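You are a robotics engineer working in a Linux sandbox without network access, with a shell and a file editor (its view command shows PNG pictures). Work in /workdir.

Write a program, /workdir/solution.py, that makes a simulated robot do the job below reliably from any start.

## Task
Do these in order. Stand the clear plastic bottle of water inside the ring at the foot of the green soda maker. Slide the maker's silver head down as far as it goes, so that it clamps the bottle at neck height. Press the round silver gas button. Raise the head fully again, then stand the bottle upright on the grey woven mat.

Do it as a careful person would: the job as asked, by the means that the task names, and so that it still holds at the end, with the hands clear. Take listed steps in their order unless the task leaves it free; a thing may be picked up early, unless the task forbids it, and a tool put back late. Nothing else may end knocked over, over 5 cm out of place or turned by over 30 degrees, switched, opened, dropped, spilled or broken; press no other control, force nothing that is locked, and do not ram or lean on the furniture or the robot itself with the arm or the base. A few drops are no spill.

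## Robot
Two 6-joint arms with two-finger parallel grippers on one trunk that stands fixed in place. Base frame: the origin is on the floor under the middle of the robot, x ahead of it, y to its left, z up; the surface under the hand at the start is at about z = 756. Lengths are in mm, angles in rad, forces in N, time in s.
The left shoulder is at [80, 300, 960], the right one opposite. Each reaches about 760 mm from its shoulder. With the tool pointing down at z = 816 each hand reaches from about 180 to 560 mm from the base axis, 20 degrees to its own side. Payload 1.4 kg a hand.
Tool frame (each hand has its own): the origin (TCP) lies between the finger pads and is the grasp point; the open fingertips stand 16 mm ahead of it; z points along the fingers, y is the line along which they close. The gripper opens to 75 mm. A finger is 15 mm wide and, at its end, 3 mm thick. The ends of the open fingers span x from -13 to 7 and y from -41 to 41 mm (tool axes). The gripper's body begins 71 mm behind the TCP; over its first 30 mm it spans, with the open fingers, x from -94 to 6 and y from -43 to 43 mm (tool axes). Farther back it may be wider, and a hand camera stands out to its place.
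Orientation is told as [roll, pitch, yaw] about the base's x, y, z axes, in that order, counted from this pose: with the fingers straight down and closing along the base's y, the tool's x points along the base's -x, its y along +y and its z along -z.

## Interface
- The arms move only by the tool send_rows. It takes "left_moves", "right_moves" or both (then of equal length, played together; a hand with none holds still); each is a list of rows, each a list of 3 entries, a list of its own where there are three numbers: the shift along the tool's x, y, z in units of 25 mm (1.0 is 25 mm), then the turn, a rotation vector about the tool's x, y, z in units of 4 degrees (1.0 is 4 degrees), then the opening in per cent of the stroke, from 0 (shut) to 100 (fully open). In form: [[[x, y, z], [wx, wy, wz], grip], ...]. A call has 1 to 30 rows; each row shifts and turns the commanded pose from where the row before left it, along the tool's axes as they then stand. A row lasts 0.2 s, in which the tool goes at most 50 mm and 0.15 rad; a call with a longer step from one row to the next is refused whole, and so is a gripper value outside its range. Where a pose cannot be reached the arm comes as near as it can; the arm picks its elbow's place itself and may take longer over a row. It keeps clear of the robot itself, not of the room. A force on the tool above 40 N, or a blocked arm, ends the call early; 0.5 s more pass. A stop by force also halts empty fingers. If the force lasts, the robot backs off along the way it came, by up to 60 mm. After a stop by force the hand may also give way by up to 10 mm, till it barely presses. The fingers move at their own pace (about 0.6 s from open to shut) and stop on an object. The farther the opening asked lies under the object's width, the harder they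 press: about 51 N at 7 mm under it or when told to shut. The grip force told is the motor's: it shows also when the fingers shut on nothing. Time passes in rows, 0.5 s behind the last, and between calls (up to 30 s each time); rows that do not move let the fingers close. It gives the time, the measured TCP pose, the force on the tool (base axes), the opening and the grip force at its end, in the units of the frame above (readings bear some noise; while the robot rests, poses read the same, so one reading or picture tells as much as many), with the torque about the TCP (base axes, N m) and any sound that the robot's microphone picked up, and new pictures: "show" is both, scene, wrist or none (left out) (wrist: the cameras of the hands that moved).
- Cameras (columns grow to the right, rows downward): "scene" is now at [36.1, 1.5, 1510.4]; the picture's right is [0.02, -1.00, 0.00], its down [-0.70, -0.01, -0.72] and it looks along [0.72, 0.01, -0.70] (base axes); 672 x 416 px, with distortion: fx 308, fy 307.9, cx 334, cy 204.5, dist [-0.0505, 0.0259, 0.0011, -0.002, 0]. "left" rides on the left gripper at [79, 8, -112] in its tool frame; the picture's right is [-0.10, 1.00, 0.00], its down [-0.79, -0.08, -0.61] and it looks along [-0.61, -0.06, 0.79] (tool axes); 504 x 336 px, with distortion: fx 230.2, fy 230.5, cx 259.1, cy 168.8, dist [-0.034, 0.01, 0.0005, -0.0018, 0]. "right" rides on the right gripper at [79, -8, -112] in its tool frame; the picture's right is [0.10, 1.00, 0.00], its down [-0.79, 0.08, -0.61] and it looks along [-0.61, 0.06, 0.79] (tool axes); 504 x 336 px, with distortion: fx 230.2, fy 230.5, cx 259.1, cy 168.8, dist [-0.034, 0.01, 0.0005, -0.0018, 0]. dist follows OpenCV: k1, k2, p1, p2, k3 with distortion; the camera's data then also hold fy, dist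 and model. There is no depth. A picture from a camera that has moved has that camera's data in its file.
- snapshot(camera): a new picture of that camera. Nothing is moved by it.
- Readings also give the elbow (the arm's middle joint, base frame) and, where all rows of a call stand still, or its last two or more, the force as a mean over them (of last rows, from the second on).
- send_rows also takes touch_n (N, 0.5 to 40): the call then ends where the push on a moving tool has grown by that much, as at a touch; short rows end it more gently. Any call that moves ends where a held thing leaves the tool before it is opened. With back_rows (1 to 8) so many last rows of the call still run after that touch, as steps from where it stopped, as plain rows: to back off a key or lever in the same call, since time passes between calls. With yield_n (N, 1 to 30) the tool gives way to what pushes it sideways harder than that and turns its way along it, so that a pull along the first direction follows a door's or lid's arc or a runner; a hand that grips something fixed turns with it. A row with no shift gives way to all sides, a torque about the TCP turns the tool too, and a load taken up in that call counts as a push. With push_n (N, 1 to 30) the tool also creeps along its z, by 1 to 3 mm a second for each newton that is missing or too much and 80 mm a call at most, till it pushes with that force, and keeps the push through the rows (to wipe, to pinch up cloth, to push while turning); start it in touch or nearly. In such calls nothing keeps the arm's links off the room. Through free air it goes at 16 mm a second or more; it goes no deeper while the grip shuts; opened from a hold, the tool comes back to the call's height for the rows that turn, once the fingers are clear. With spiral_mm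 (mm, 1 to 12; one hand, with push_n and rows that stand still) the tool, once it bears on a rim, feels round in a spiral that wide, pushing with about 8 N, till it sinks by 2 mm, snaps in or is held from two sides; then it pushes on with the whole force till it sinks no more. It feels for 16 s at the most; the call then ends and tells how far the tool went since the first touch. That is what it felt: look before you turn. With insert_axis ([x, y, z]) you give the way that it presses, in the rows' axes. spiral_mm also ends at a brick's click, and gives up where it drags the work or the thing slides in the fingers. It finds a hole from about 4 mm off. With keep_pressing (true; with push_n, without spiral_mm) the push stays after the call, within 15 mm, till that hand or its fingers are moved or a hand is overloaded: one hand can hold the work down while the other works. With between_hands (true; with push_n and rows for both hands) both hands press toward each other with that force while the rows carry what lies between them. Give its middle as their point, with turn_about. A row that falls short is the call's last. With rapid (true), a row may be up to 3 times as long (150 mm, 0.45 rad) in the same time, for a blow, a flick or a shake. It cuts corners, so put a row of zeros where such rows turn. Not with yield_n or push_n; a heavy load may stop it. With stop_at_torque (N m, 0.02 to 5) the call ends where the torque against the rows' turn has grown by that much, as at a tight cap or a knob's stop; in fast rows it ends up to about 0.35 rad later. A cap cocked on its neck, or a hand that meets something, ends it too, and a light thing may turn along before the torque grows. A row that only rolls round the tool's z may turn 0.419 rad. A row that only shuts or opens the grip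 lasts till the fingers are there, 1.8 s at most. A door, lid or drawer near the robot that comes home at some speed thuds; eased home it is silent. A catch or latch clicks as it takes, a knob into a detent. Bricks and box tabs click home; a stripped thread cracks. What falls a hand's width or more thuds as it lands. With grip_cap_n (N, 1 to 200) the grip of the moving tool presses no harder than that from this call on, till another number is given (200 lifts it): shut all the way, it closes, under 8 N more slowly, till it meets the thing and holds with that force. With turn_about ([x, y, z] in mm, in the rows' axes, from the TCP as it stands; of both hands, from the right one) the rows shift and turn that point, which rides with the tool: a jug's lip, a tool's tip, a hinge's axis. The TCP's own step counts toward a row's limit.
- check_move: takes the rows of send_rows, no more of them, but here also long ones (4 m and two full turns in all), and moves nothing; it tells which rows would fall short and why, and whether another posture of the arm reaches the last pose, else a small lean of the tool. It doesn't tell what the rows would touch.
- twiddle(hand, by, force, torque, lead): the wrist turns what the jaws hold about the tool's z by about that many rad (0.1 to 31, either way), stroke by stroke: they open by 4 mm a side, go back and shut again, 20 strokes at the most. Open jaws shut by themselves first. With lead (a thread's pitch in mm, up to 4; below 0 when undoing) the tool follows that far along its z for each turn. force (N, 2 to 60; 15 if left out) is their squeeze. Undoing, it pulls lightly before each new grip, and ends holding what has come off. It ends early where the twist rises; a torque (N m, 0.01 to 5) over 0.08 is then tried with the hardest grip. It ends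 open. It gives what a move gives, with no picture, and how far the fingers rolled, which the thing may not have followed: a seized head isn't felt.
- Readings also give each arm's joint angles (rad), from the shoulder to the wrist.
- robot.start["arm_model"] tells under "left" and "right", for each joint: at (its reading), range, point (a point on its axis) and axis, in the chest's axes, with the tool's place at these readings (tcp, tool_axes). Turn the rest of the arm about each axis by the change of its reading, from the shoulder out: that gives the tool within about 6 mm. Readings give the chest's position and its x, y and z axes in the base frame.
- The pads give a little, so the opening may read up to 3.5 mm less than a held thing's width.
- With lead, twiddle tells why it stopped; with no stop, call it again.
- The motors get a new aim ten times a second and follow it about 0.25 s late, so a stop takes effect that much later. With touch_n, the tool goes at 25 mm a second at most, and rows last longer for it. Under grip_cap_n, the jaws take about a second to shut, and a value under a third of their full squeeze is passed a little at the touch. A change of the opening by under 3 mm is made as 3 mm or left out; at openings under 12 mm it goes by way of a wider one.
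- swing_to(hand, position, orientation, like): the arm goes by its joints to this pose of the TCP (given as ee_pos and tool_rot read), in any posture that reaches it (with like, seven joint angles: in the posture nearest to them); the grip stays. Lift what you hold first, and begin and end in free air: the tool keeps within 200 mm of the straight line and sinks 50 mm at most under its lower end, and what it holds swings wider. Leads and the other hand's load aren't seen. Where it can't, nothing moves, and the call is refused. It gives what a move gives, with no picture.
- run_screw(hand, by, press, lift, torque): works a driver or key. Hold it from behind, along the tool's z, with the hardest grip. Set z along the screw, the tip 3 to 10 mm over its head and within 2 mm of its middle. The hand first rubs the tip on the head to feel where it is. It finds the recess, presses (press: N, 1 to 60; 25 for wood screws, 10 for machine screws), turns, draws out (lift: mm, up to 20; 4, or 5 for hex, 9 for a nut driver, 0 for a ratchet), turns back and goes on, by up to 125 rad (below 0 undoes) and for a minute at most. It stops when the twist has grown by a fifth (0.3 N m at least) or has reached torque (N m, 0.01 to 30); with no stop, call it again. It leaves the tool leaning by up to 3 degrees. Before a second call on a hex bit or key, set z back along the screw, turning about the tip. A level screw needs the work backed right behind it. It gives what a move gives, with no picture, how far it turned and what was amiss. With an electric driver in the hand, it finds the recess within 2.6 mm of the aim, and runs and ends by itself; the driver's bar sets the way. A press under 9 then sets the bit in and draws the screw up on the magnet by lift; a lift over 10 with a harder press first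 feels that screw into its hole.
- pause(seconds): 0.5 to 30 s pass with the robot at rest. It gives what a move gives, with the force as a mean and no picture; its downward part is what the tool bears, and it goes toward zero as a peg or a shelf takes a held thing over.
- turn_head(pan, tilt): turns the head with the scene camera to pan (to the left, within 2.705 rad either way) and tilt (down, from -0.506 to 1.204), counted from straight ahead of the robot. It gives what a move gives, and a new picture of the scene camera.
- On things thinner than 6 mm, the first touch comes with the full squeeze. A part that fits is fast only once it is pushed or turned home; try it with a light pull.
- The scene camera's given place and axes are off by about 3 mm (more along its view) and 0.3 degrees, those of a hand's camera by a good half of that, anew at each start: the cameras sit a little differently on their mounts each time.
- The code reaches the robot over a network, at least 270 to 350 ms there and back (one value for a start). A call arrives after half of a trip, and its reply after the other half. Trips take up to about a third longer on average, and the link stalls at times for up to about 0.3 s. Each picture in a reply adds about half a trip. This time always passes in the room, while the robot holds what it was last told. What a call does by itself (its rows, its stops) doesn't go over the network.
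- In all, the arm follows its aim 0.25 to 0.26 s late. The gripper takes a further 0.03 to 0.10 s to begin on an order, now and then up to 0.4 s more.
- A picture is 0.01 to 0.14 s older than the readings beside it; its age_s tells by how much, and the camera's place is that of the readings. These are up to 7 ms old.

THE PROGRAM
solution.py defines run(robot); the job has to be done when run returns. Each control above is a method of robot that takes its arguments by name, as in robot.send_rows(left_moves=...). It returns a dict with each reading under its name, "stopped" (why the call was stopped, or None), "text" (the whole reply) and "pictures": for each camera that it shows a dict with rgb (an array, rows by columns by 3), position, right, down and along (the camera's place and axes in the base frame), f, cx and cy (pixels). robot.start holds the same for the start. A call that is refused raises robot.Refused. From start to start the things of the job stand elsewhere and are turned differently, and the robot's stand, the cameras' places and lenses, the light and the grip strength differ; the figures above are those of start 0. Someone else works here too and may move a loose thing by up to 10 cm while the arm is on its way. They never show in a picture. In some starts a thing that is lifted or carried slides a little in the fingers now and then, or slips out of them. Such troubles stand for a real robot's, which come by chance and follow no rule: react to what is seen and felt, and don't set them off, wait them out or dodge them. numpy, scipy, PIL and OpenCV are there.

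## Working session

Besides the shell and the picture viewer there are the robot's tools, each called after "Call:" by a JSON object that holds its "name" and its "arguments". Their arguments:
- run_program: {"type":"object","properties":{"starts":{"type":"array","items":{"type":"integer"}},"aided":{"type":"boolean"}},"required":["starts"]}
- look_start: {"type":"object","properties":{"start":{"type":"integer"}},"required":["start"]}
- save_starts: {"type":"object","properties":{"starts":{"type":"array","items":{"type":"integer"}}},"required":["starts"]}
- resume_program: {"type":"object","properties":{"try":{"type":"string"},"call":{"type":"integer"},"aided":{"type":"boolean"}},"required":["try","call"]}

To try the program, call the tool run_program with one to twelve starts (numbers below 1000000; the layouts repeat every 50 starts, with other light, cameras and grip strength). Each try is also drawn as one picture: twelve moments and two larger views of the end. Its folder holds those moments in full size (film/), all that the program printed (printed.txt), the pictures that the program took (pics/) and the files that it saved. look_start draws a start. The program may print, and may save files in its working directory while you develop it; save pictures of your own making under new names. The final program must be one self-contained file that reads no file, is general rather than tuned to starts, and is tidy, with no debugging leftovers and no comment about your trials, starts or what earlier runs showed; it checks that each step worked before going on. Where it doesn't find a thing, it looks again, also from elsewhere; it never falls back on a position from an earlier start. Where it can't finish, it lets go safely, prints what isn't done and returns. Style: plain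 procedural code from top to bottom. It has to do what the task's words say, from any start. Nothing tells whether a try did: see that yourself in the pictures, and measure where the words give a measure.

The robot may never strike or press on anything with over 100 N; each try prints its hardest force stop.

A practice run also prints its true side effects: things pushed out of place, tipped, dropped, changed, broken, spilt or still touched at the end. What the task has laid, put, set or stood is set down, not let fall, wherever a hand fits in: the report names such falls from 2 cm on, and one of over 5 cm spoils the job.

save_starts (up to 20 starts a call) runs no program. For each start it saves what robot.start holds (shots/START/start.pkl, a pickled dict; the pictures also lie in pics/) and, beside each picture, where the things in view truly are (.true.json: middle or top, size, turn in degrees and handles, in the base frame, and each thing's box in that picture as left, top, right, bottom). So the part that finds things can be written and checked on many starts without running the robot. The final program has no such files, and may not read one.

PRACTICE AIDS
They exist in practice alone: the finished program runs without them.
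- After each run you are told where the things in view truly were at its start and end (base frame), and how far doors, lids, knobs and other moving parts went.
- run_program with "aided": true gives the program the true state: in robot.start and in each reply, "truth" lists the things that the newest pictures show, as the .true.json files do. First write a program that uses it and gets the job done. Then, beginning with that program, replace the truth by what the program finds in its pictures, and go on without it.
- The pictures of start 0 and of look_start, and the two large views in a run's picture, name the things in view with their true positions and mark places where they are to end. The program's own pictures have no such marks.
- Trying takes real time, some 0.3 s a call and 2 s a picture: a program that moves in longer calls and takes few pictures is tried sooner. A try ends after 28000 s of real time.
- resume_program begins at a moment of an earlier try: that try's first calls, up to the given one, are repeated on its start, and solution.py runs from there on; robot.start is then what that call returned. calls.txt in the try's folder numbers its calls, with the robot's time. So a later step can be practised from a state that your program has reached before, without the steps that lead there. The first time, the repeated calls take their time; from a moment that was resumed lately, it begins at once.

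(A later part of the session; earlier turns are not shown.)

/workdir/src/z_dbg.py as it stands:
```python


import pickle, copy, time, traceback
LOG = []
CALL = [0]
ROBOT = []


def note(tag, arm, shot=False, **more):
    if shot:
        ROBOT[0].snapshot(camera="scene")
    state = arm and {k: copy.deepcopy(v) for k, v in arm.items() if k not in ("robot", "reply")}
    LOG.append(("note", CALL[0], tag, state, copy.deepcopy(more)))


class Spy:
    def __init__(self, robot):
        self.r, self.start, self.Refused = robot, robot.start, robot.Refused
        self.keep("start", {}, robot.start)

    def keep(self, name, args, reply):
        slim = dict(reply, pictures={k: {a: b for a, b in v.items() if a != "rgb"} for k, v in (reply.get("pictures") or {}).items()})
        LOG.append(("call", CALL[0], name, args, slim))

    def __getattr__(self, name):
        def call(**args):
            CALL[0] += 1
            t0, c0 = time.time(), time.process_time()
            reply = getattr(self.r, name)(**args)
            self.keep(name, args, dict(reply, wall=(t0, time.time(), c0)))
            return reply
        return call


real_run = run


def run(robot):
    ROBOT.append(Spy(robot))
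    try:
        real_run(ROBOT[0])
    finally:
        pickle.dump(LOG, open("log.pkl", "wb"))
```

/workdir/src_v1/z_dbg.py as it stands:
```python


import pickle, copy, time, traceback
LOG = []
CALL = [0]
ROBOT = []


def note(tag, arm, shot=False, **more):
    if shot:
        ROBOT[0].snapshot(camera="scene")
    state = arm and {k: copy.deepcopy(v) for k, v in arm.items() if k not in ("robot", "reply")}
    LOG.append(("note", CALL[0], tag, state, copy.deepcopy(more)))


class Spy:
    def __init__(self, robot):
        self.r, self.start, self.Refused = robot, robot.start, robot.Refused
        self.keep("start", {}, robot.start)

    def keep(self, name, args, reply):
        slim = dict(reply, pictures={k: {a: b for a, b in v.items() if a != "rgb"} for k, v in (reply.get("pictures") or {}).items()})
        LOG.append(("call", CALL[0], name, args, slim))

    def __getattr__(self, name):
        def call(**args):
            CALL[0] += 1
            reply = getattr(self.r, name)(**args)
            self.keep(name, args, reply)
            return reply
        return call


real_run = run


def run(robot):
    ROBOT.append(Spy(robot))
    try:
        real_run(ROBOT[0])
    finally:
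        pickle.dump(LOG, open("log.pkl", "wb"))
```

View /workdir/runs/014_start3/film.png

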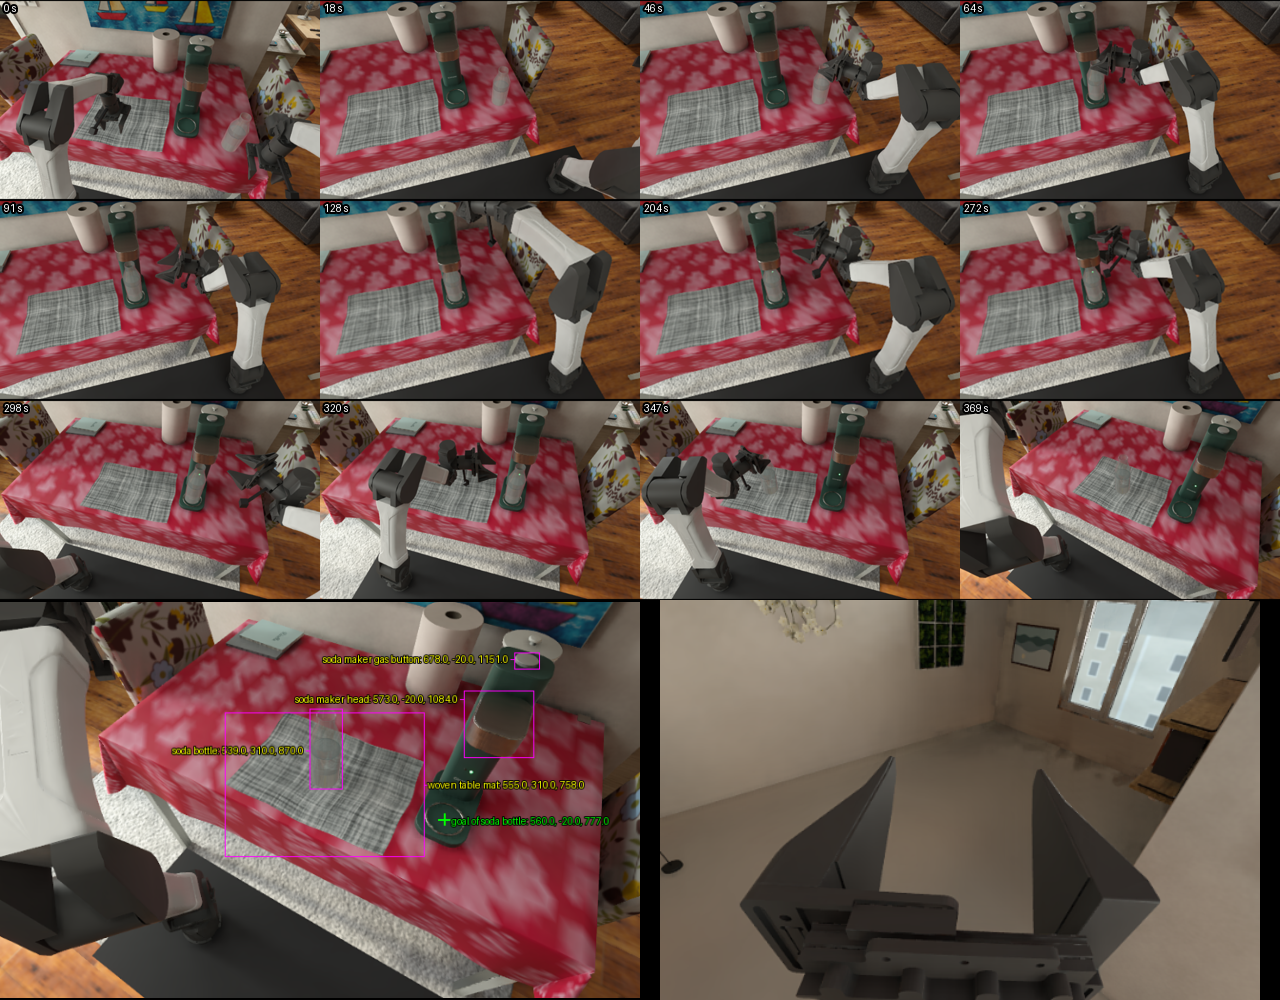

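```bash
cd /workdir; ls; wc -l src/*; cat build.py; cat src/a_head.py
```

```text
build.py
dev
pics
runs
shots
solution.py
src
src_v1
start0
v
   52 src/a_head.py
  254 src/b_see.py
  228 src/c_arm.py
  493 src/d_job.py
   43 src/z_dbg.py
 1070 total
import sys,re
src=''.join(open(f'/workdir/src/{n}.py').read() for n in ('a_head','b_see','c_arm','d_job'))
src=re.sub(r'(?m)^ *print\(.*#DBG\n','',src)
if 'final' in sys.argv: out=re.sub(r'(?m)^.*#DBG\n','',src)
else: out=src+open('/workdir/src/z_dbg.py').read()
open('/workdir/solution.py','w').write(out)
open('/workdir/dev/sol.py','w').write(re.sub(r'(?m)^.*#DBG\n','',src))
print(len(out.split('\n')),'lines')
"""Fizz a bottle of water in the soda maker, then stand it on the mat.

The head camera finds the maker, the bottle and the mat by fitting outlines to picture edges.
The same fit in a hand's camera tells where that hand truly is, as its readings are off.
Lengths are in mm, angles in rad, forces in N.
"""
import warnings

import cv2
import numpy as np
from scipy.ndimage import gaussian_filter
from scipy.spatial.transform import Rotation

UP = np.array([0.0, 0.0, 1.0])
DEG = np.pi / 180
RNG = np.random.default_rng(0)
TABLE = 756.5

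# The maker in its own frame: origin in the middle of the ring, x toward the column.
# Each part is a rounded block: middle x, half length, half width, corner radius, bottom, top.
FOOT = (53, 115, 65, 42, -20, 0)
COLUMN = (118, 44.5, 50, 28.5, 0, 370)
HEAD = (12.5, 60, 44.5, 30, 286, 329.5)
BUTTON = (118, 19.5, 19.5, 19.4, 370, 377)
HEAD_TRAVEL = 58
SEAT = TABLE - FOOT[4]

# The bottle's wall from the bottom up: height, radius.
BOTTLE = ((5, 39), (150, 39.5), (199, 22), (225, 21.7))
NECK = 211

BOTTLE_WEIGHT = 6.2

# Handling it: the neck sits near the fingertips and leans back, so that the hand passes under the head.
GRIP_AHEAD = 3
LEAN = 4.5 * DEG
HOVER = 14
FOOT_BERTH = 104
TIP_BELOW_TCP = 10

# The arm's six driven joints: their range, their stiffness in N mm per rad, and how far friction
# leaves them behind. Under a load the hand sags by FLEX mm per N more than the motors read.
LOWEST = np.array([-2.58, -1.53, 0.45, -1.53, -1.53, -2.06])
HIGHEST = np.array([2.58, 2.05, 3.05, 1.53, 1.53, 2.06])
STIFFNESS = np.array([80e3, 80e3, 80e3, 11e3, 11e3, 11e3])
FRICTION = np.array([3, 9, 9, 6, 4, 2]) / 1000
FLEX = 0.65
SHOULDER_OUT, UPPER_ARM, FOREARM, ELBOW_BEND, WRIST = 20, 264, 252.3, 0.24, 73.9
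WRIST_TO_TCP = np.array([43.6, 0, 166.6])
FINGERS_DOWN = np.diag([-1.0, 1.0, -1.0])
FOLDED = [-0.35, 1.6, 0.3, 0, 0]
SAFE_HEIGHT = 1115
```

```bash
cd /workdir; cat src/b_see.py
```

```text
# ---------------------------------------------------------------- pictures

def turn_by(vector):
    return Rotation.from_rotvec(vector).as_matrix()


def heading(azimuth):
    return np.array([np.cos(azimuth), np.sin(azimuth), 0.0])


def project(picture, points):
    d = points - picture["position"]
    depth = np.maximum(d @ picture["along"], 1e-3)
    x = np.clip(d @ picture["right"] / depth, -2, 2)
    y = np.clip(d @ picture["down"] / depth, -2, 2)
    k1, k2, p1, p2, k3 = picture["dist"]
    r = x * x + y * y
    s = 1 + r * (k1 + r * (k2 + r * k3))
    u = picture["cx"] + picture["f"] * (x * s + 2 * p1 * x * y + p2 * (r + 2 * x * x))
    v = picture["cy"] + picture["fy"] * (y * s + 2 * p2 * x * y + p1 * (r + 2 * y * y))
    return np.stack([u, v], -1).astype(np.float32)


def values_at(picture, image, points):
    """The image's values at a two-dimensional array of points, zero outside the picture."""
    return cv2.remap(image.astype(np.float32), project(picture, points), None, cv2.INTER_LINEAR)


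def level_grid(z, step):
    """Points that cover the robot's reach at one height."""
    x, y = np.meshgrid(np.arange(100, 900, step), np.arange(-700, 800, step))
    return np.dstack([x, y, np.full(x.shape, z)]).astype(float)


def colours(picture):
    return gaussian_filter(picture["rgb"].astype(np.float32), (0.7, 0.7, 0)).transpose(2, 0, 1)


def saturation(picture):
    rgb = colours(picture)
    return (rgb.max(0) - rgb.min(0)) / (rgb.max(0) + 10)


def edge_field(picture, blur=0.8, glints=1):
    """Edge directions as doubled-angle vectors, near length one however faint the edge is.
    Highlights narrower than glints pixels are left out."""
    red, green, blue = picture["rgb"].astype(np.float32).transpose(2, 0, 1)
    grey = cv2.morphologyEx(gaussian_filter((red + green + blue) / 3, 0.4), cv2.MORPH_OPEN, np.ones((1, glints)))
    field = 0
    for layers in ([grey], [red - green, (red + green) / 2 - blue]):
        slopes = [gaussian_filter(a, blur, (0, 1)) + 1j * gaussian_filter(a, blur, (1, 0)) for a in layers]
        energy = sum(np.abs(s) ** 2 for s in slopes).astype(np.float32)
        field = field + sum(s * s for s in slopes) / (cv2.dilate(energy, np.ones((3, 3))) + 3 * np.median(energy) + 1e-6)
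    return np.dstack([field.real, field.imag]).astype(np.float32) / 2


def fit_outline(picture, field, outline, pivot, spread, samples=4000, kept=120):
    """Shift an outline (rows of point and tangent) and turn it about the pivot till it lies on edges.
    spread holds the likely size of the shift and turn. Returns shift, rotation and score."""
    pixels = project(picture, outline[:, :3])
    outline = outline[((pixels > 0) & (pixels < field.shape[1::-1])).all(1)]
    if len(outline) < 20:
        return np.zeros(3), np.eye(3), 0.0
    along = project(picture, outline[:, :3] + outline[:, 3:]) - project(picture, outline[:, :3])
    doubled = 2 * np.arctan2(along[:, 0], -along[:, 1])
    normals = np.c_[np.cos(doubled), np.sin(doubled)].ravel() / len(outline)

    def scores(tries):
        moves = tries * spread
        points = (outline[:, :3] - pivot) @ turn_by(-moves[:, 3:]) + pivot + moves[:, None, :3]
        return values_at(picture, field, points).reshape(len(tries), -1) @ normals - 0.003 * (tries ** 2).sum(1)

    tries = RNG.normal(size=(samples, 6)) * np.greater(spread, 0)
    score = np.concatenate([scores(part) for part in np.array_split(tries, samples // 2000 + 1)])
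    best = np.argsort(-score)[:kept]
    tries, score = tries[best], score[best]
    for generation in range(60):
        apart = tries[RNG.integers(kept, size=kept)] - tries[RNG.integers(kept, size=kept)]
        if generation < 30:
            step = 0.1 * (RNG.normal(size=tries.shape) * np.greater(spread, 0) + apart)
        else:
            step = tries[np.argsort(-score)[RNG.integers(kept // 10, size=kept)]] - tries + 0.6 * apart
        fresh = tries + step * RNG.random((kept, 1)) ** 0.5
        fresh_score = scores(fresh)
        better = fresh_score > score
        tries[better], score[better] = fresh[better], fresh_score[better]
    move = tries[score.argmax()] * spread
    return move[:3], turn_by(move[3:]), score.max()


# ---------------------------------------------------------------- outlines

def placed(outline, origin, rotation):
    return np.c_[outline[:, :3] @ rotation.T + origin, outline[:, 3:] @ rotation.T]


def block_rim(block, step):
    """Evenly spaced points round a block, with their tangents."""
    middle, length, width, radius = block[:4]
    a = np.linspace(0, 2 * np.pi, 81) + 0.01
    x = middle + np.sign(np.cos(a)) * (length - radius) + radius * np.cos(a)
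    y = np.sign(np.sin(a)) * (width - radius) + radius * np.sin(a)
    way = np.r_[0, np.cumsum(np.hypot(np.diff(x), np.diff(y)))]
    at = np.arange(0, way[-1], step)
    rim, ahead = (np.c_[np.interp(s, way, x), np.interp(s, way, y)] for s in (at, at + 1))
    return rim, ahead - rim


def inside_block(block, points):
    middle, length, width, radius, bottom, top = block
    corner = np.abs(points[..., :2] - [middle, 0]) - [length - radius, width - radius]
    within = np.linalg.norm(np.maximum(corner, 0), axis=-1) < radius - 1
    return within & (points[..., 2] > bottom + 1) & (points[..., 2] < top - 1)


def maker_outline(eye, maker, parts=(FOOT, COLUMN, HEAD, BUTTON), step=7):
    """The edges of these parts of the maker that can be seen from the eye."""
    rotation = turn_by(UP * maker["yaw"])
    eye = (eye - maker["seat"]) @ rotation
    blocks = {block: block for block in (FOOT, COLUMN, BUTTON)}
    blocks[HEAD] = HEAD[:4] + (HEAD[4] - maker["drop"], HEAD[5] - maker["drop"])
    rows = []
    for part in parts:
        middle, bottom, top = blocks[part][0], *blocks[part][4:]
        rim, tangents = block_rim(part, step)
        for z in (top,) if part in (COLUMN, BUTTON) else (top, bottom):
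            rows += [[*point, z, *tangent, 0] for point, tangent in zip(rim, tangents)]
        rim = block_rim(part, 1)[0]
        bearing = np.angle((rim - eye[:2]) @ [1, 1j] / complex(middle - eye[0], -eye[1]))
        for side in (rim[bearing.argmin()], rim[bearing.argmax()]):
            rows += [[*side, z, 0, 0, 1] for z in np.arange(bottom + step / 2, top, step)]
    rows = np.array(rows)
    to_eye = eye - rows[:, :3]
    to_eye /= np.linalg.norm(to_eye, axis=1, keepdims=True)
    rays = rows[:, None, :3] + to_eye[:, None] * np.geomspace(3, 450, 60)[:, None]
    hidden = np.any([inside_block(block, rays).any(1) for block in blocks.values()], 0)
    return placed(rows[~hidden], maker["seat"], rotation)


def bottle_outline(eye, foot, axis=UP, up_to=225, step=4):
    """The bottle's outline as seen from the eye, as far as a height on it."""
    rotation = turn_by(np.cross(UP, axis))
    eye = (eye - foot) @ rotation
    facing, distance = np.arctan2(eye[1], eye[0]), np.hypot(eye[0], eye[1])
    rows = []
    for (z0, r0), (z1, r1) in zip(BOTTLE, BOTTLE[1:]):
        slope = (r1 - r0) / (z1 - z0)
        grazing = (r0 + slope * (eye[2] - z0)) / distance
        for side in (-1, 1) if abs(grazing) < 1 else ():
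            out = heading(facing + side * np.arccos(grazing))
            rows += [[*(out * (r0 + slope * (z - z0)) + UP * z), *(out * slope + UP)]
                     for z in np.arange(z0 + step / 2, z1, step)]
    for (z, radius), span in ((BOTTLE[0], 1.5), (BOTTLE[-1], np.pi)):
        rows += [[*(heading(a) * radius + UP * z), *heading(a + np.pi / 2)]
                 for a in facing + np.linspace(-span, span, int(2.5 * span * radius / step))]
    rows = np.array(rows)
    return placed(rows[rows[:, 2] <= up_to], foot, rotation)


# ---------------------------------------------------------------- finding things with the head camera

def fit_maker(picture, field, maker, reach, parts=(FOOT, COLUMN, HEAD, BUTTON)):
    """The maker's place within about reach of a guess, and the fit's score."""
    outline = maker_outline(picture["position"], maker, parts)
    shift, rotation, score = fit_outline(picture, field, outline, maker["seat"], [reach, reach, 0, 0, 0, reach / 100])
    return dict(maker, seat=maker["seat"] + shift, yaw=maker["yaw"] + np.arctan2(rotation[1, 0], rotation[0, 0])), score


def find_maker(picture, drop):
    """Start from the near end of each large green patch. None if no patch fits."""
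    red, green, blue = colours(picture)
    grid = level_grid(TABLE + 10, 4)
    mask = values_at(picture, (green - np.maximum(red, 0.9 * blue)) / (green + red + 20), grid) > 0.04
    count, labels, stats, _ = cv2.connectedComponentsWithStats(cv2.morphologyEx(mask.astype(np.uint8), cv2.MORPH_OPEN, np.ones((3, 3))))
    field, fits = edge_field(picture), []
    for label in [k for k in range(1, count) if stats[k, cv2.CC_STAT_AREA] > 400]:
        away = grid[labels == label] - picture["position"]
        distance = np.hypot(away[:, 0], away[:, 1])
        front = away[distance < distance.min() + 25].mean(0)
        bearing = np.arctan2(front[1], front[0])
        seat = np.r_[(picture["position"] + front + 50 * heading(bearing))[:2], SEAT]
        for yaw in bearing + np.array([-25, 0, 25]) * DEG:
            fits.append(fit_maker(picture, field, dict(seat=seat, yaw=yaw, drop=drop), 15))
    if not fits:
        return None
    maker, score = fit_maker(picture, field, max(fits, key=lambda fit: fit[1])[0], 4)
    print("maker score", score)  #DBG
    return maker if score > 0.25 else None


def head_drop(picture, maker):
    """How far the maker's head stands below its highest place."""
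    field, fits = edge_field(picture), []
    maker = fit_maker(picture, field, maker, 2, (FOOT, COLUMN, BUTTON))[0]
    for drop in np.linspace(0, HEAD_TRAVEL, 4):
        outline = maker_outline(picture["position"], dict(maker, drop=drop), (HEAD,), 3)
        shift, _, score = fit_outline(picture, field, outline, maker["seat"], [0, 0, 10, 0, 0, 0], 500, 30)
        fits.append((score, drop - shift[2]))
    return max(fits)[1]


def fit_bottle(picture, field, foot, reach, lean=0.0, axis=UP, up_to=225):
    """The bottle's foot and axis near a guess, and the fit's score. The foot's height is taken as known."""
    outline = bottle_outline(picture["position"], foot, axis, up_to)
    shift, rotation, score = fit_outline(picture, field, outline, foot, [reach, reach, 0, lean, lean, 0], 3000, 60)
    return foot + shift, rotation @ axis, score


def find_bottle(picture, near=None):
    """Where the bottle stands on the table: a pale shape of its width, with its outline. None if nowhere."""
    grid = level_grid(TABLE, 8)
    away = (grid - picture["position"]) * [1, 1, 0]
    away /= np.linalg.norm(away, axis=2, keepdims=True)
    across = np.cross(UP, away)
    colour = np.minimum(saturation(picture), 0.45)
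    inside = np.mean([values_at(picture, colour, grid + UP * z + across * w) for z in (0, 50, 100, 150) for w in (-25, 0, 25)], 0)
    outside = np.mean([values_at(picture, colour, grid + UP * z + across * w) for z in (0, 50, 100, 150) for w in (-54, 54)]
                      + [values_at(picture, colour, grid - away * 58)] * 3, 0)
    paler = (outside - inside).astype(np.float32)
    if near is not None:
        paler[np.linalg.norm((grid - near)[..., :2], axis=2) > 160] = -1
    peaks = (paler == cv2.dilate(paler, np.ones((7, 7)))) & (paler > 0.04)
    field = edge_field(picture)
    fits = [fit_bottle(picture, field, foot, 12) for foot in grid[peaks][np.argsort(-paler[peaks])[:6]]]
    print("bottle scores", np.round(sorted(f[2] for f in fits)[::-1], 2))  #DBG
    foot, _, score = max(fits, key=lambda fit: fit[2], default=(None, None, 0))
    return foot if score > 0.3 else None


def woven(picture):
    """Where the picture shows grey weave."""
    grey = picture["rgb"].astype(np.float32).mean(2)
    weave = gaussian_filter(np.abs(gaussian_filter(grey, 0.7) - gaussian_filter(grey, 2)) / (grey + 20), 2.5)
    return (saturation(picture) < 0.25) & (weave > 0.012)


def find_mat(picture):
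    """Points on the woven patch within the tablecloth, and how far each lies from its edge. None if there is none."""
    red, green, blue = colours(picture)
    grid = level_grid(TABLE + 3, 4)
    cloth = values_at(picture, (red > 1.4 * green + 10) & (blue > 0.9 * green), grid) > 0.5
    cloth = cv2.morphologyEx(cloth.astype(np.uint8), cv2.MORPH_OPEN, np.ones((5, 5)))
    if not cloth.any():
        return None
    table = cv2.fillConvexPoly(np.zeros_like(cloth), cv2.convexHull(cv2.findNonZero(cloth)), 1)
    mask = (values_at(picture, woven(picture), grid) > 0.5) & (table > 0)
    mask = cv2.morphologyEx(mask.astype(np.uint8), cv2.MORPH_CLOSE, np.ones((3, 3)))
    depth = 4 * cv2.distanceTransform(np.pad(mask, 1), cv2.DIST_L2, 5)[1:-1, 1:-1]
    if depth.max() < 65:
        return None
    labels = cv2.connectedComponents((depth > 55).astype(np.uint8))[1]
    on_mat = labels == labels.flat[depth.argmax()]
    return grid[on_mat], depth[on_mat]
```

```bash
cd /workdir; cat src/c_arm.py
```

```text
# ---------------------------------------------------------------- the arm's geometry

def aim(azimuth, dip=0.0, roll=0.0):
    """The tool's axes with the fingers along an azimuth, dipped below the level and rolled."""
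    return turn_by(UP * azimuth) @ turn_by([0, dip - np.pi / 2, 0]) @ FINGERS_DOWN @ turn_by(UP * roll)


def turn_between(first, second):
    return Rotation.from_matrix(first.T @ second).as_rotvec()


def pose_at(arm, joints):
    out = heading(joints[0])
    side = np.cross(UP, out)
    upper, fore, link = (out * np.sin(a) + UP * np.cos(a) for a in np.cumsum(joints[1:4]) - [0, ELBOW_BEND, 0])
    z = link * np.cos(joints[4]) + side * np.sin(joints[4])
    x = turn_by(z * joints[5]) @ np.cross(side, link)
    rotation = np.c_[x, np.cross(z, x), z]
    wrist = arm["shoulder"] + SHOULDER_OUT * out + UPPER_ARM * upper + FOREARM * fore + WRIST * link
    return wrist + rotation @ WRIST_TO_TCP, rotation


def joints_for(arm, position, rotation):
    x, _, z = rotation.T
    wrist = position - rotation @ WRIST_TO_TCP - arm["shoulder"]
    swing = np.arctan2(wrist[1], wrist[0])
    out = heading(swing)
    side = np.cross(UP, out)
    link = z - side * (z @ side)
    link /= np.linalg.norm(link)
    ahead, above = (wrist - WRIST * link) @ out - SHOULDER_OUT, (wrist - WRIST * link)[2]
    bend = np.arccos(np.clip((ahead ** 2 + above ** 2 - UPPER_ARM ** 2 - FOREARM ** 2) / (2 * UPPER_ARM * FOREARM), -1, 1))
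    lean = np.arctan2(ahead, above) - np.arctan2(FOREARM * np.sin(bend), UPPER_ARM + FOREARM * np.cos(bend))
    pitch = (np.arctan2(link @ out, link[2]) - lean - bend - ELBOW_BEND + np.pi) % (2 * np.pi) - np.pi
    unrolled = np.cross(side, link)
    roll = np.arctan2(np.cross(unrolled, x) @ z, unrolled @ x)
    return np.array([swing, lean, bend + ELBOW_BEND, pitch, np.arcsin(np.clip(z @ side, -1, 1)), roll])


def per_newton(arm, joints):
    """What the soft joints must be told on top, for the tool to push upward with one newton."""
    heights = np.array([pose_at(arm, joints + step)[0][2] for step in 1e-4 * np.eye(6)])
    return (heights - pose_at(arm, joints)[0][2]) / 1e-4 / STIFFNESS


def read_pose(arm):
    reply, hand = arm["reply"], arm["hand"]
    return np.array(reply[hand + "_ee_pos"]), Rotation.from_euler("xyz", reply[hand + "_tool_rot"]).as_matrix() @ FINGERS_DOWN


def corrected(arm, pose):
    """Where the tool truly is when the motors read this pose."""
    return pose[0] + arm["shift"] - UP * FLEX * arm["load"], arm["turn"] @ pose[1]


def true_pose(arm):
    return corrected(arm, read_pose(arm))


def wanted_pose(arm):
    return corrected(arm, pose_at(arm, arm["want"]))


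def joints_to_reach(arm, position, rotation, load=0.0):
    return joints_for(arm, position - arm["shift"] + UP * FLEX * load, arm["turn"].T @ rotation)


def strain(arm, position, rotation, load=0.0):
    """Zero for an easy pose. It grows toward the ends of the joints' range, and where the load makes
    the tool trail its command so far that the robot would take the arm for blocked."""
    joints = joints_to_reach(arm, position, rotation)
    told = joints + load * per_newton(arm, joints) if load else joints
    reached = pose_at(arm, joints)[0]
    room = np.minimum([joints, told] - LOWEST, HIGHEST - [joints, told]).min()
    missed = np.linalg.norm(reached + arm["shift"] - position)
    trail = np.linalg.norm(pose_at(arm, told)[0] - reached) if load else 0
    return 30 * max(0, 0.15 - room) + missed / 10 + max(0, trail - 52) / 5 + max(0, trail - 64)


# ---------------------------------------------------------------- moving

def new_arm(robot, hand, side):
    arm = dict(robot=robot, hand=hand, side=side, reply=robot.start, grip=100,
               shoulder=np.array(robot.start["chest position"]) + [60, -300 * side, 0],
               shift=np.zeros(3), turn=np.eye(3), sighted=False, parked=False, hold=None)
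    start_from(arm, joints_for(arm, *read_pose(arm)))
    return arm


def start_from(arm, joints):
    arm.update(want=joints, sent=joints, load=0.0, trim=np.zeros(6), drag=np.zeros(6))


def swing(arm, joints):
    """Go to these joint angles outright, so that the robot's command and the one kept here agree."""
    position, rotation = pose_at(arm, joints)
    with warnings.catch_warnings():
        warnings.simplefilter("ignore")
        angles = Rotation.from_matrix(rotation @ FINGERS_DOWN).as_euler("xyz")
    arm["reply"] = arm["robot"].swing_to(hand=arm["hand"], position=position.tolist(), orientation=angles.tolist())
    start_from(arm, joints)


def rows_between(arm, first, last):
    for count in range(1, 200):
        poses = [pose_at(arm, joints) for joints in np.linspace(first, last, count + 1)]
        steps = [((b[0] - a[0]) @ a[1], turn_between(a[1], b[1])) for a, b in zip(poses, poses[1:])]
        if all(np.linalg.norm(shift) < 48 and np.linalg.norm(turn) < 0.145 for shift, turn in steps):
            break
    return [[(shift / 25).tolist(), (turn / (4 * DEG)).tolist(), arm["grip"]] for shift, turn in steps]


def play(arm, path):
    """Command a list of joint angles, a row each. Raises RuntimeError if the robot stops."""
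    path = np.clip([arm["sent"], *path], LOWEST, HIGHEST)
    rows = [row for first, last in zip(path, path[1:]) for row in rows_between(arm, first, last)]
    arm.update(sent=path[-1], parked=False)
    for k in range(0, len(rows), 30):
        arm["reply"] = arm["robot"].send_rows(**{arm["hand"] + "_moves": rows[k:k + 30]}, show="none")
        note("play", arm)  #DBG
        if arm["reply"]["stopped"]:
            start_from(arm, joints_for(arm, *read_pose(arm)))
            raise RuntimeError(arm["reply"]["stopped"])
    return arm["reply"]


def follow(arm, poses, load=None, trim=None):
    """Lead the tool through true poses while the load it is to bear and the joints' trim change evenly.
    Each joint is led by its friction. Where the wrist can't bend up far enough, the fingers dip."""
    loads = np.linspace(arm["load"], arm["load"] if load is None else load, len(poses) + 1)[1:]
    trims = np.linspace(arm["trim"], arm["trim"] if trim is None else trim, len(poses) + 1)[1:]
    path = []
    for (position, rotation), load, trim in zip(poses, loads, trims):
        across = np.cross(UP, rotation[:, 2])
        for dip in np.arange(0, 30) * DEG:
            want = joints_to_reach(arm, position, turn_by(across * dip) @ rotation, load)
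            drag = np.clip(arm["drag"] + 3 * (want - arm["want"]), -FRICTION, FRICTION)
            told = want + load * per_newton(arm, want) + trim + drag
            if told[3] > LOWEST[3]:
                break
        arm.update(want=want, load=load, trim=trim, drag=drag)
        path.append(told)
    play(arm, path)


def move(arm, position, rotation=None, load=None, step=30):
    """Go straight to a true pose. The trim fits one place only, so it fades on a long way."""
    start, start_rotation = wanted_pose(arm)
    turn = np.zeros(3) if rotation is None else turn_between(start_rotation, rotation)
    way = np.linalg.norm(position - start)
    change = 0 if load is None else abs(load - arm["load"])
    count = int(max(way / step, np.linalg.norm(turn) / 0.12, change / 1.2)) + 2
    poses = [(start + (position - start) * s, start_rotation @ turn_by(turn * s)) for s in np.linspace(0, 1, count + 1)[1:]]
    follow(arm, poses, load, arm["trim"] * (way < 45 and change == 0))


def settle(arm, within=1.5):
    """Trim out what friction and load keep the joints short of their aim."""
    for _ in range(3):
        (position, rotation), (goal, goal_rotation) = read_pose(arm), pose_at(arm, arm["want"])
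        if np.linalg.norm(position - goal) < within and np.linalg.norm(turn_between(rotation, goal_rotation)) < within * 0.7 * DEG:
            return
        short = arm["want"] - joints_for(arm, position, rotation)
        arm["drag"] = np.clip(arm["drag"] + 1.5 * short, -FRICTION, FRICTION)
        follow(arm, [wanted_pose(arm)] * 2, trim=np.clip(arm["trim"] + 0.7 * short, -0.04, 0.04))


def set_grip(arm, grip):
    if grip != arm["grip"]:
        arm["grip"] = grip
        play(arm, [arm["sent"]] * 3)


def push(arm, direction, travel, force):
    """Push straight up (1) or down (-1) from about touching, a little harder each time, till a click
    or till the tool has gone the travel and goes no farther. Tells whether it clicked."""
    position, rotation = wanted_pose(arm)
    start = height = position[2]
    clicked = False
    while force < 41 and not clicked:
        want = joints_to_reach(arm, np.r_[position[:2], height], rotation)
        ramp = np.linspace(2.5, force, int(force / 4) + 2)
        loads = direction * np.r_[ramp[1:], [force] * 4, ramp[-2::-1]]
        arm["want"] = want
        clicked = "heard: click" in play(arm, want + arm["trim"] + np.outer(loads, per_newton(arm, want)))["text"]
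        height, before = true_pose(arm)[0][2], height
        note("push", arm, force=force, gone=direction * (height - start), clicked=clicked)  #DBG
        if direction * (height - start) > travel + 45:
            break
        if direction * (height - before) < 5:
            if direction * (height - start) > travel:
                break
            force += 4
    move(arm, np.r_[position[:2], height - direction * 15])
    return clicked


def park(arm):
    """Fold the arm high up and turn it to its own side, out of the picture."""
    if arm["parked"]:
        return
    if read_pose(arm)[0][2] < 1050:
        play(arm, [arm["sent"] - [0, 0.7, 0, 0, 0, 0]])
    play(arm, [np.r_[arm["sent"][0], FOLDED]])
    swing(arm, np.r_[-0.8 * arm["side"], FOLDED])
    arm["parked"] = True


def travel(arms, arm, position, rotation):
    """Bring a hand to a pose by way of the safe height, with the other one parked."""
    for other in arms:
        if other is not arm:
            park(other)
    above = np.r_[position[:2], max(position[2], SAFE_HEIGHT)]
    if arm["parked"]:
        arm["want"] = joints_to_reach(arm, above, rotation)
        play(arm, [np.r_[arm["want"][0], FOLDED], arm["want"]])
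    else:
        here = wanted_pose(arm)[0]
        move(arm, np.r_[here[:2], max(here[2], above[2])])
        move(arm, above, rotation)


def back_off(arm, distance):
    position, rotation = wanted_pose(arm)
    move(arm, position - distance * heading(np.arctan2(rotation[1, 2], rotation[0, 2])), load=0.0, step=15)
```

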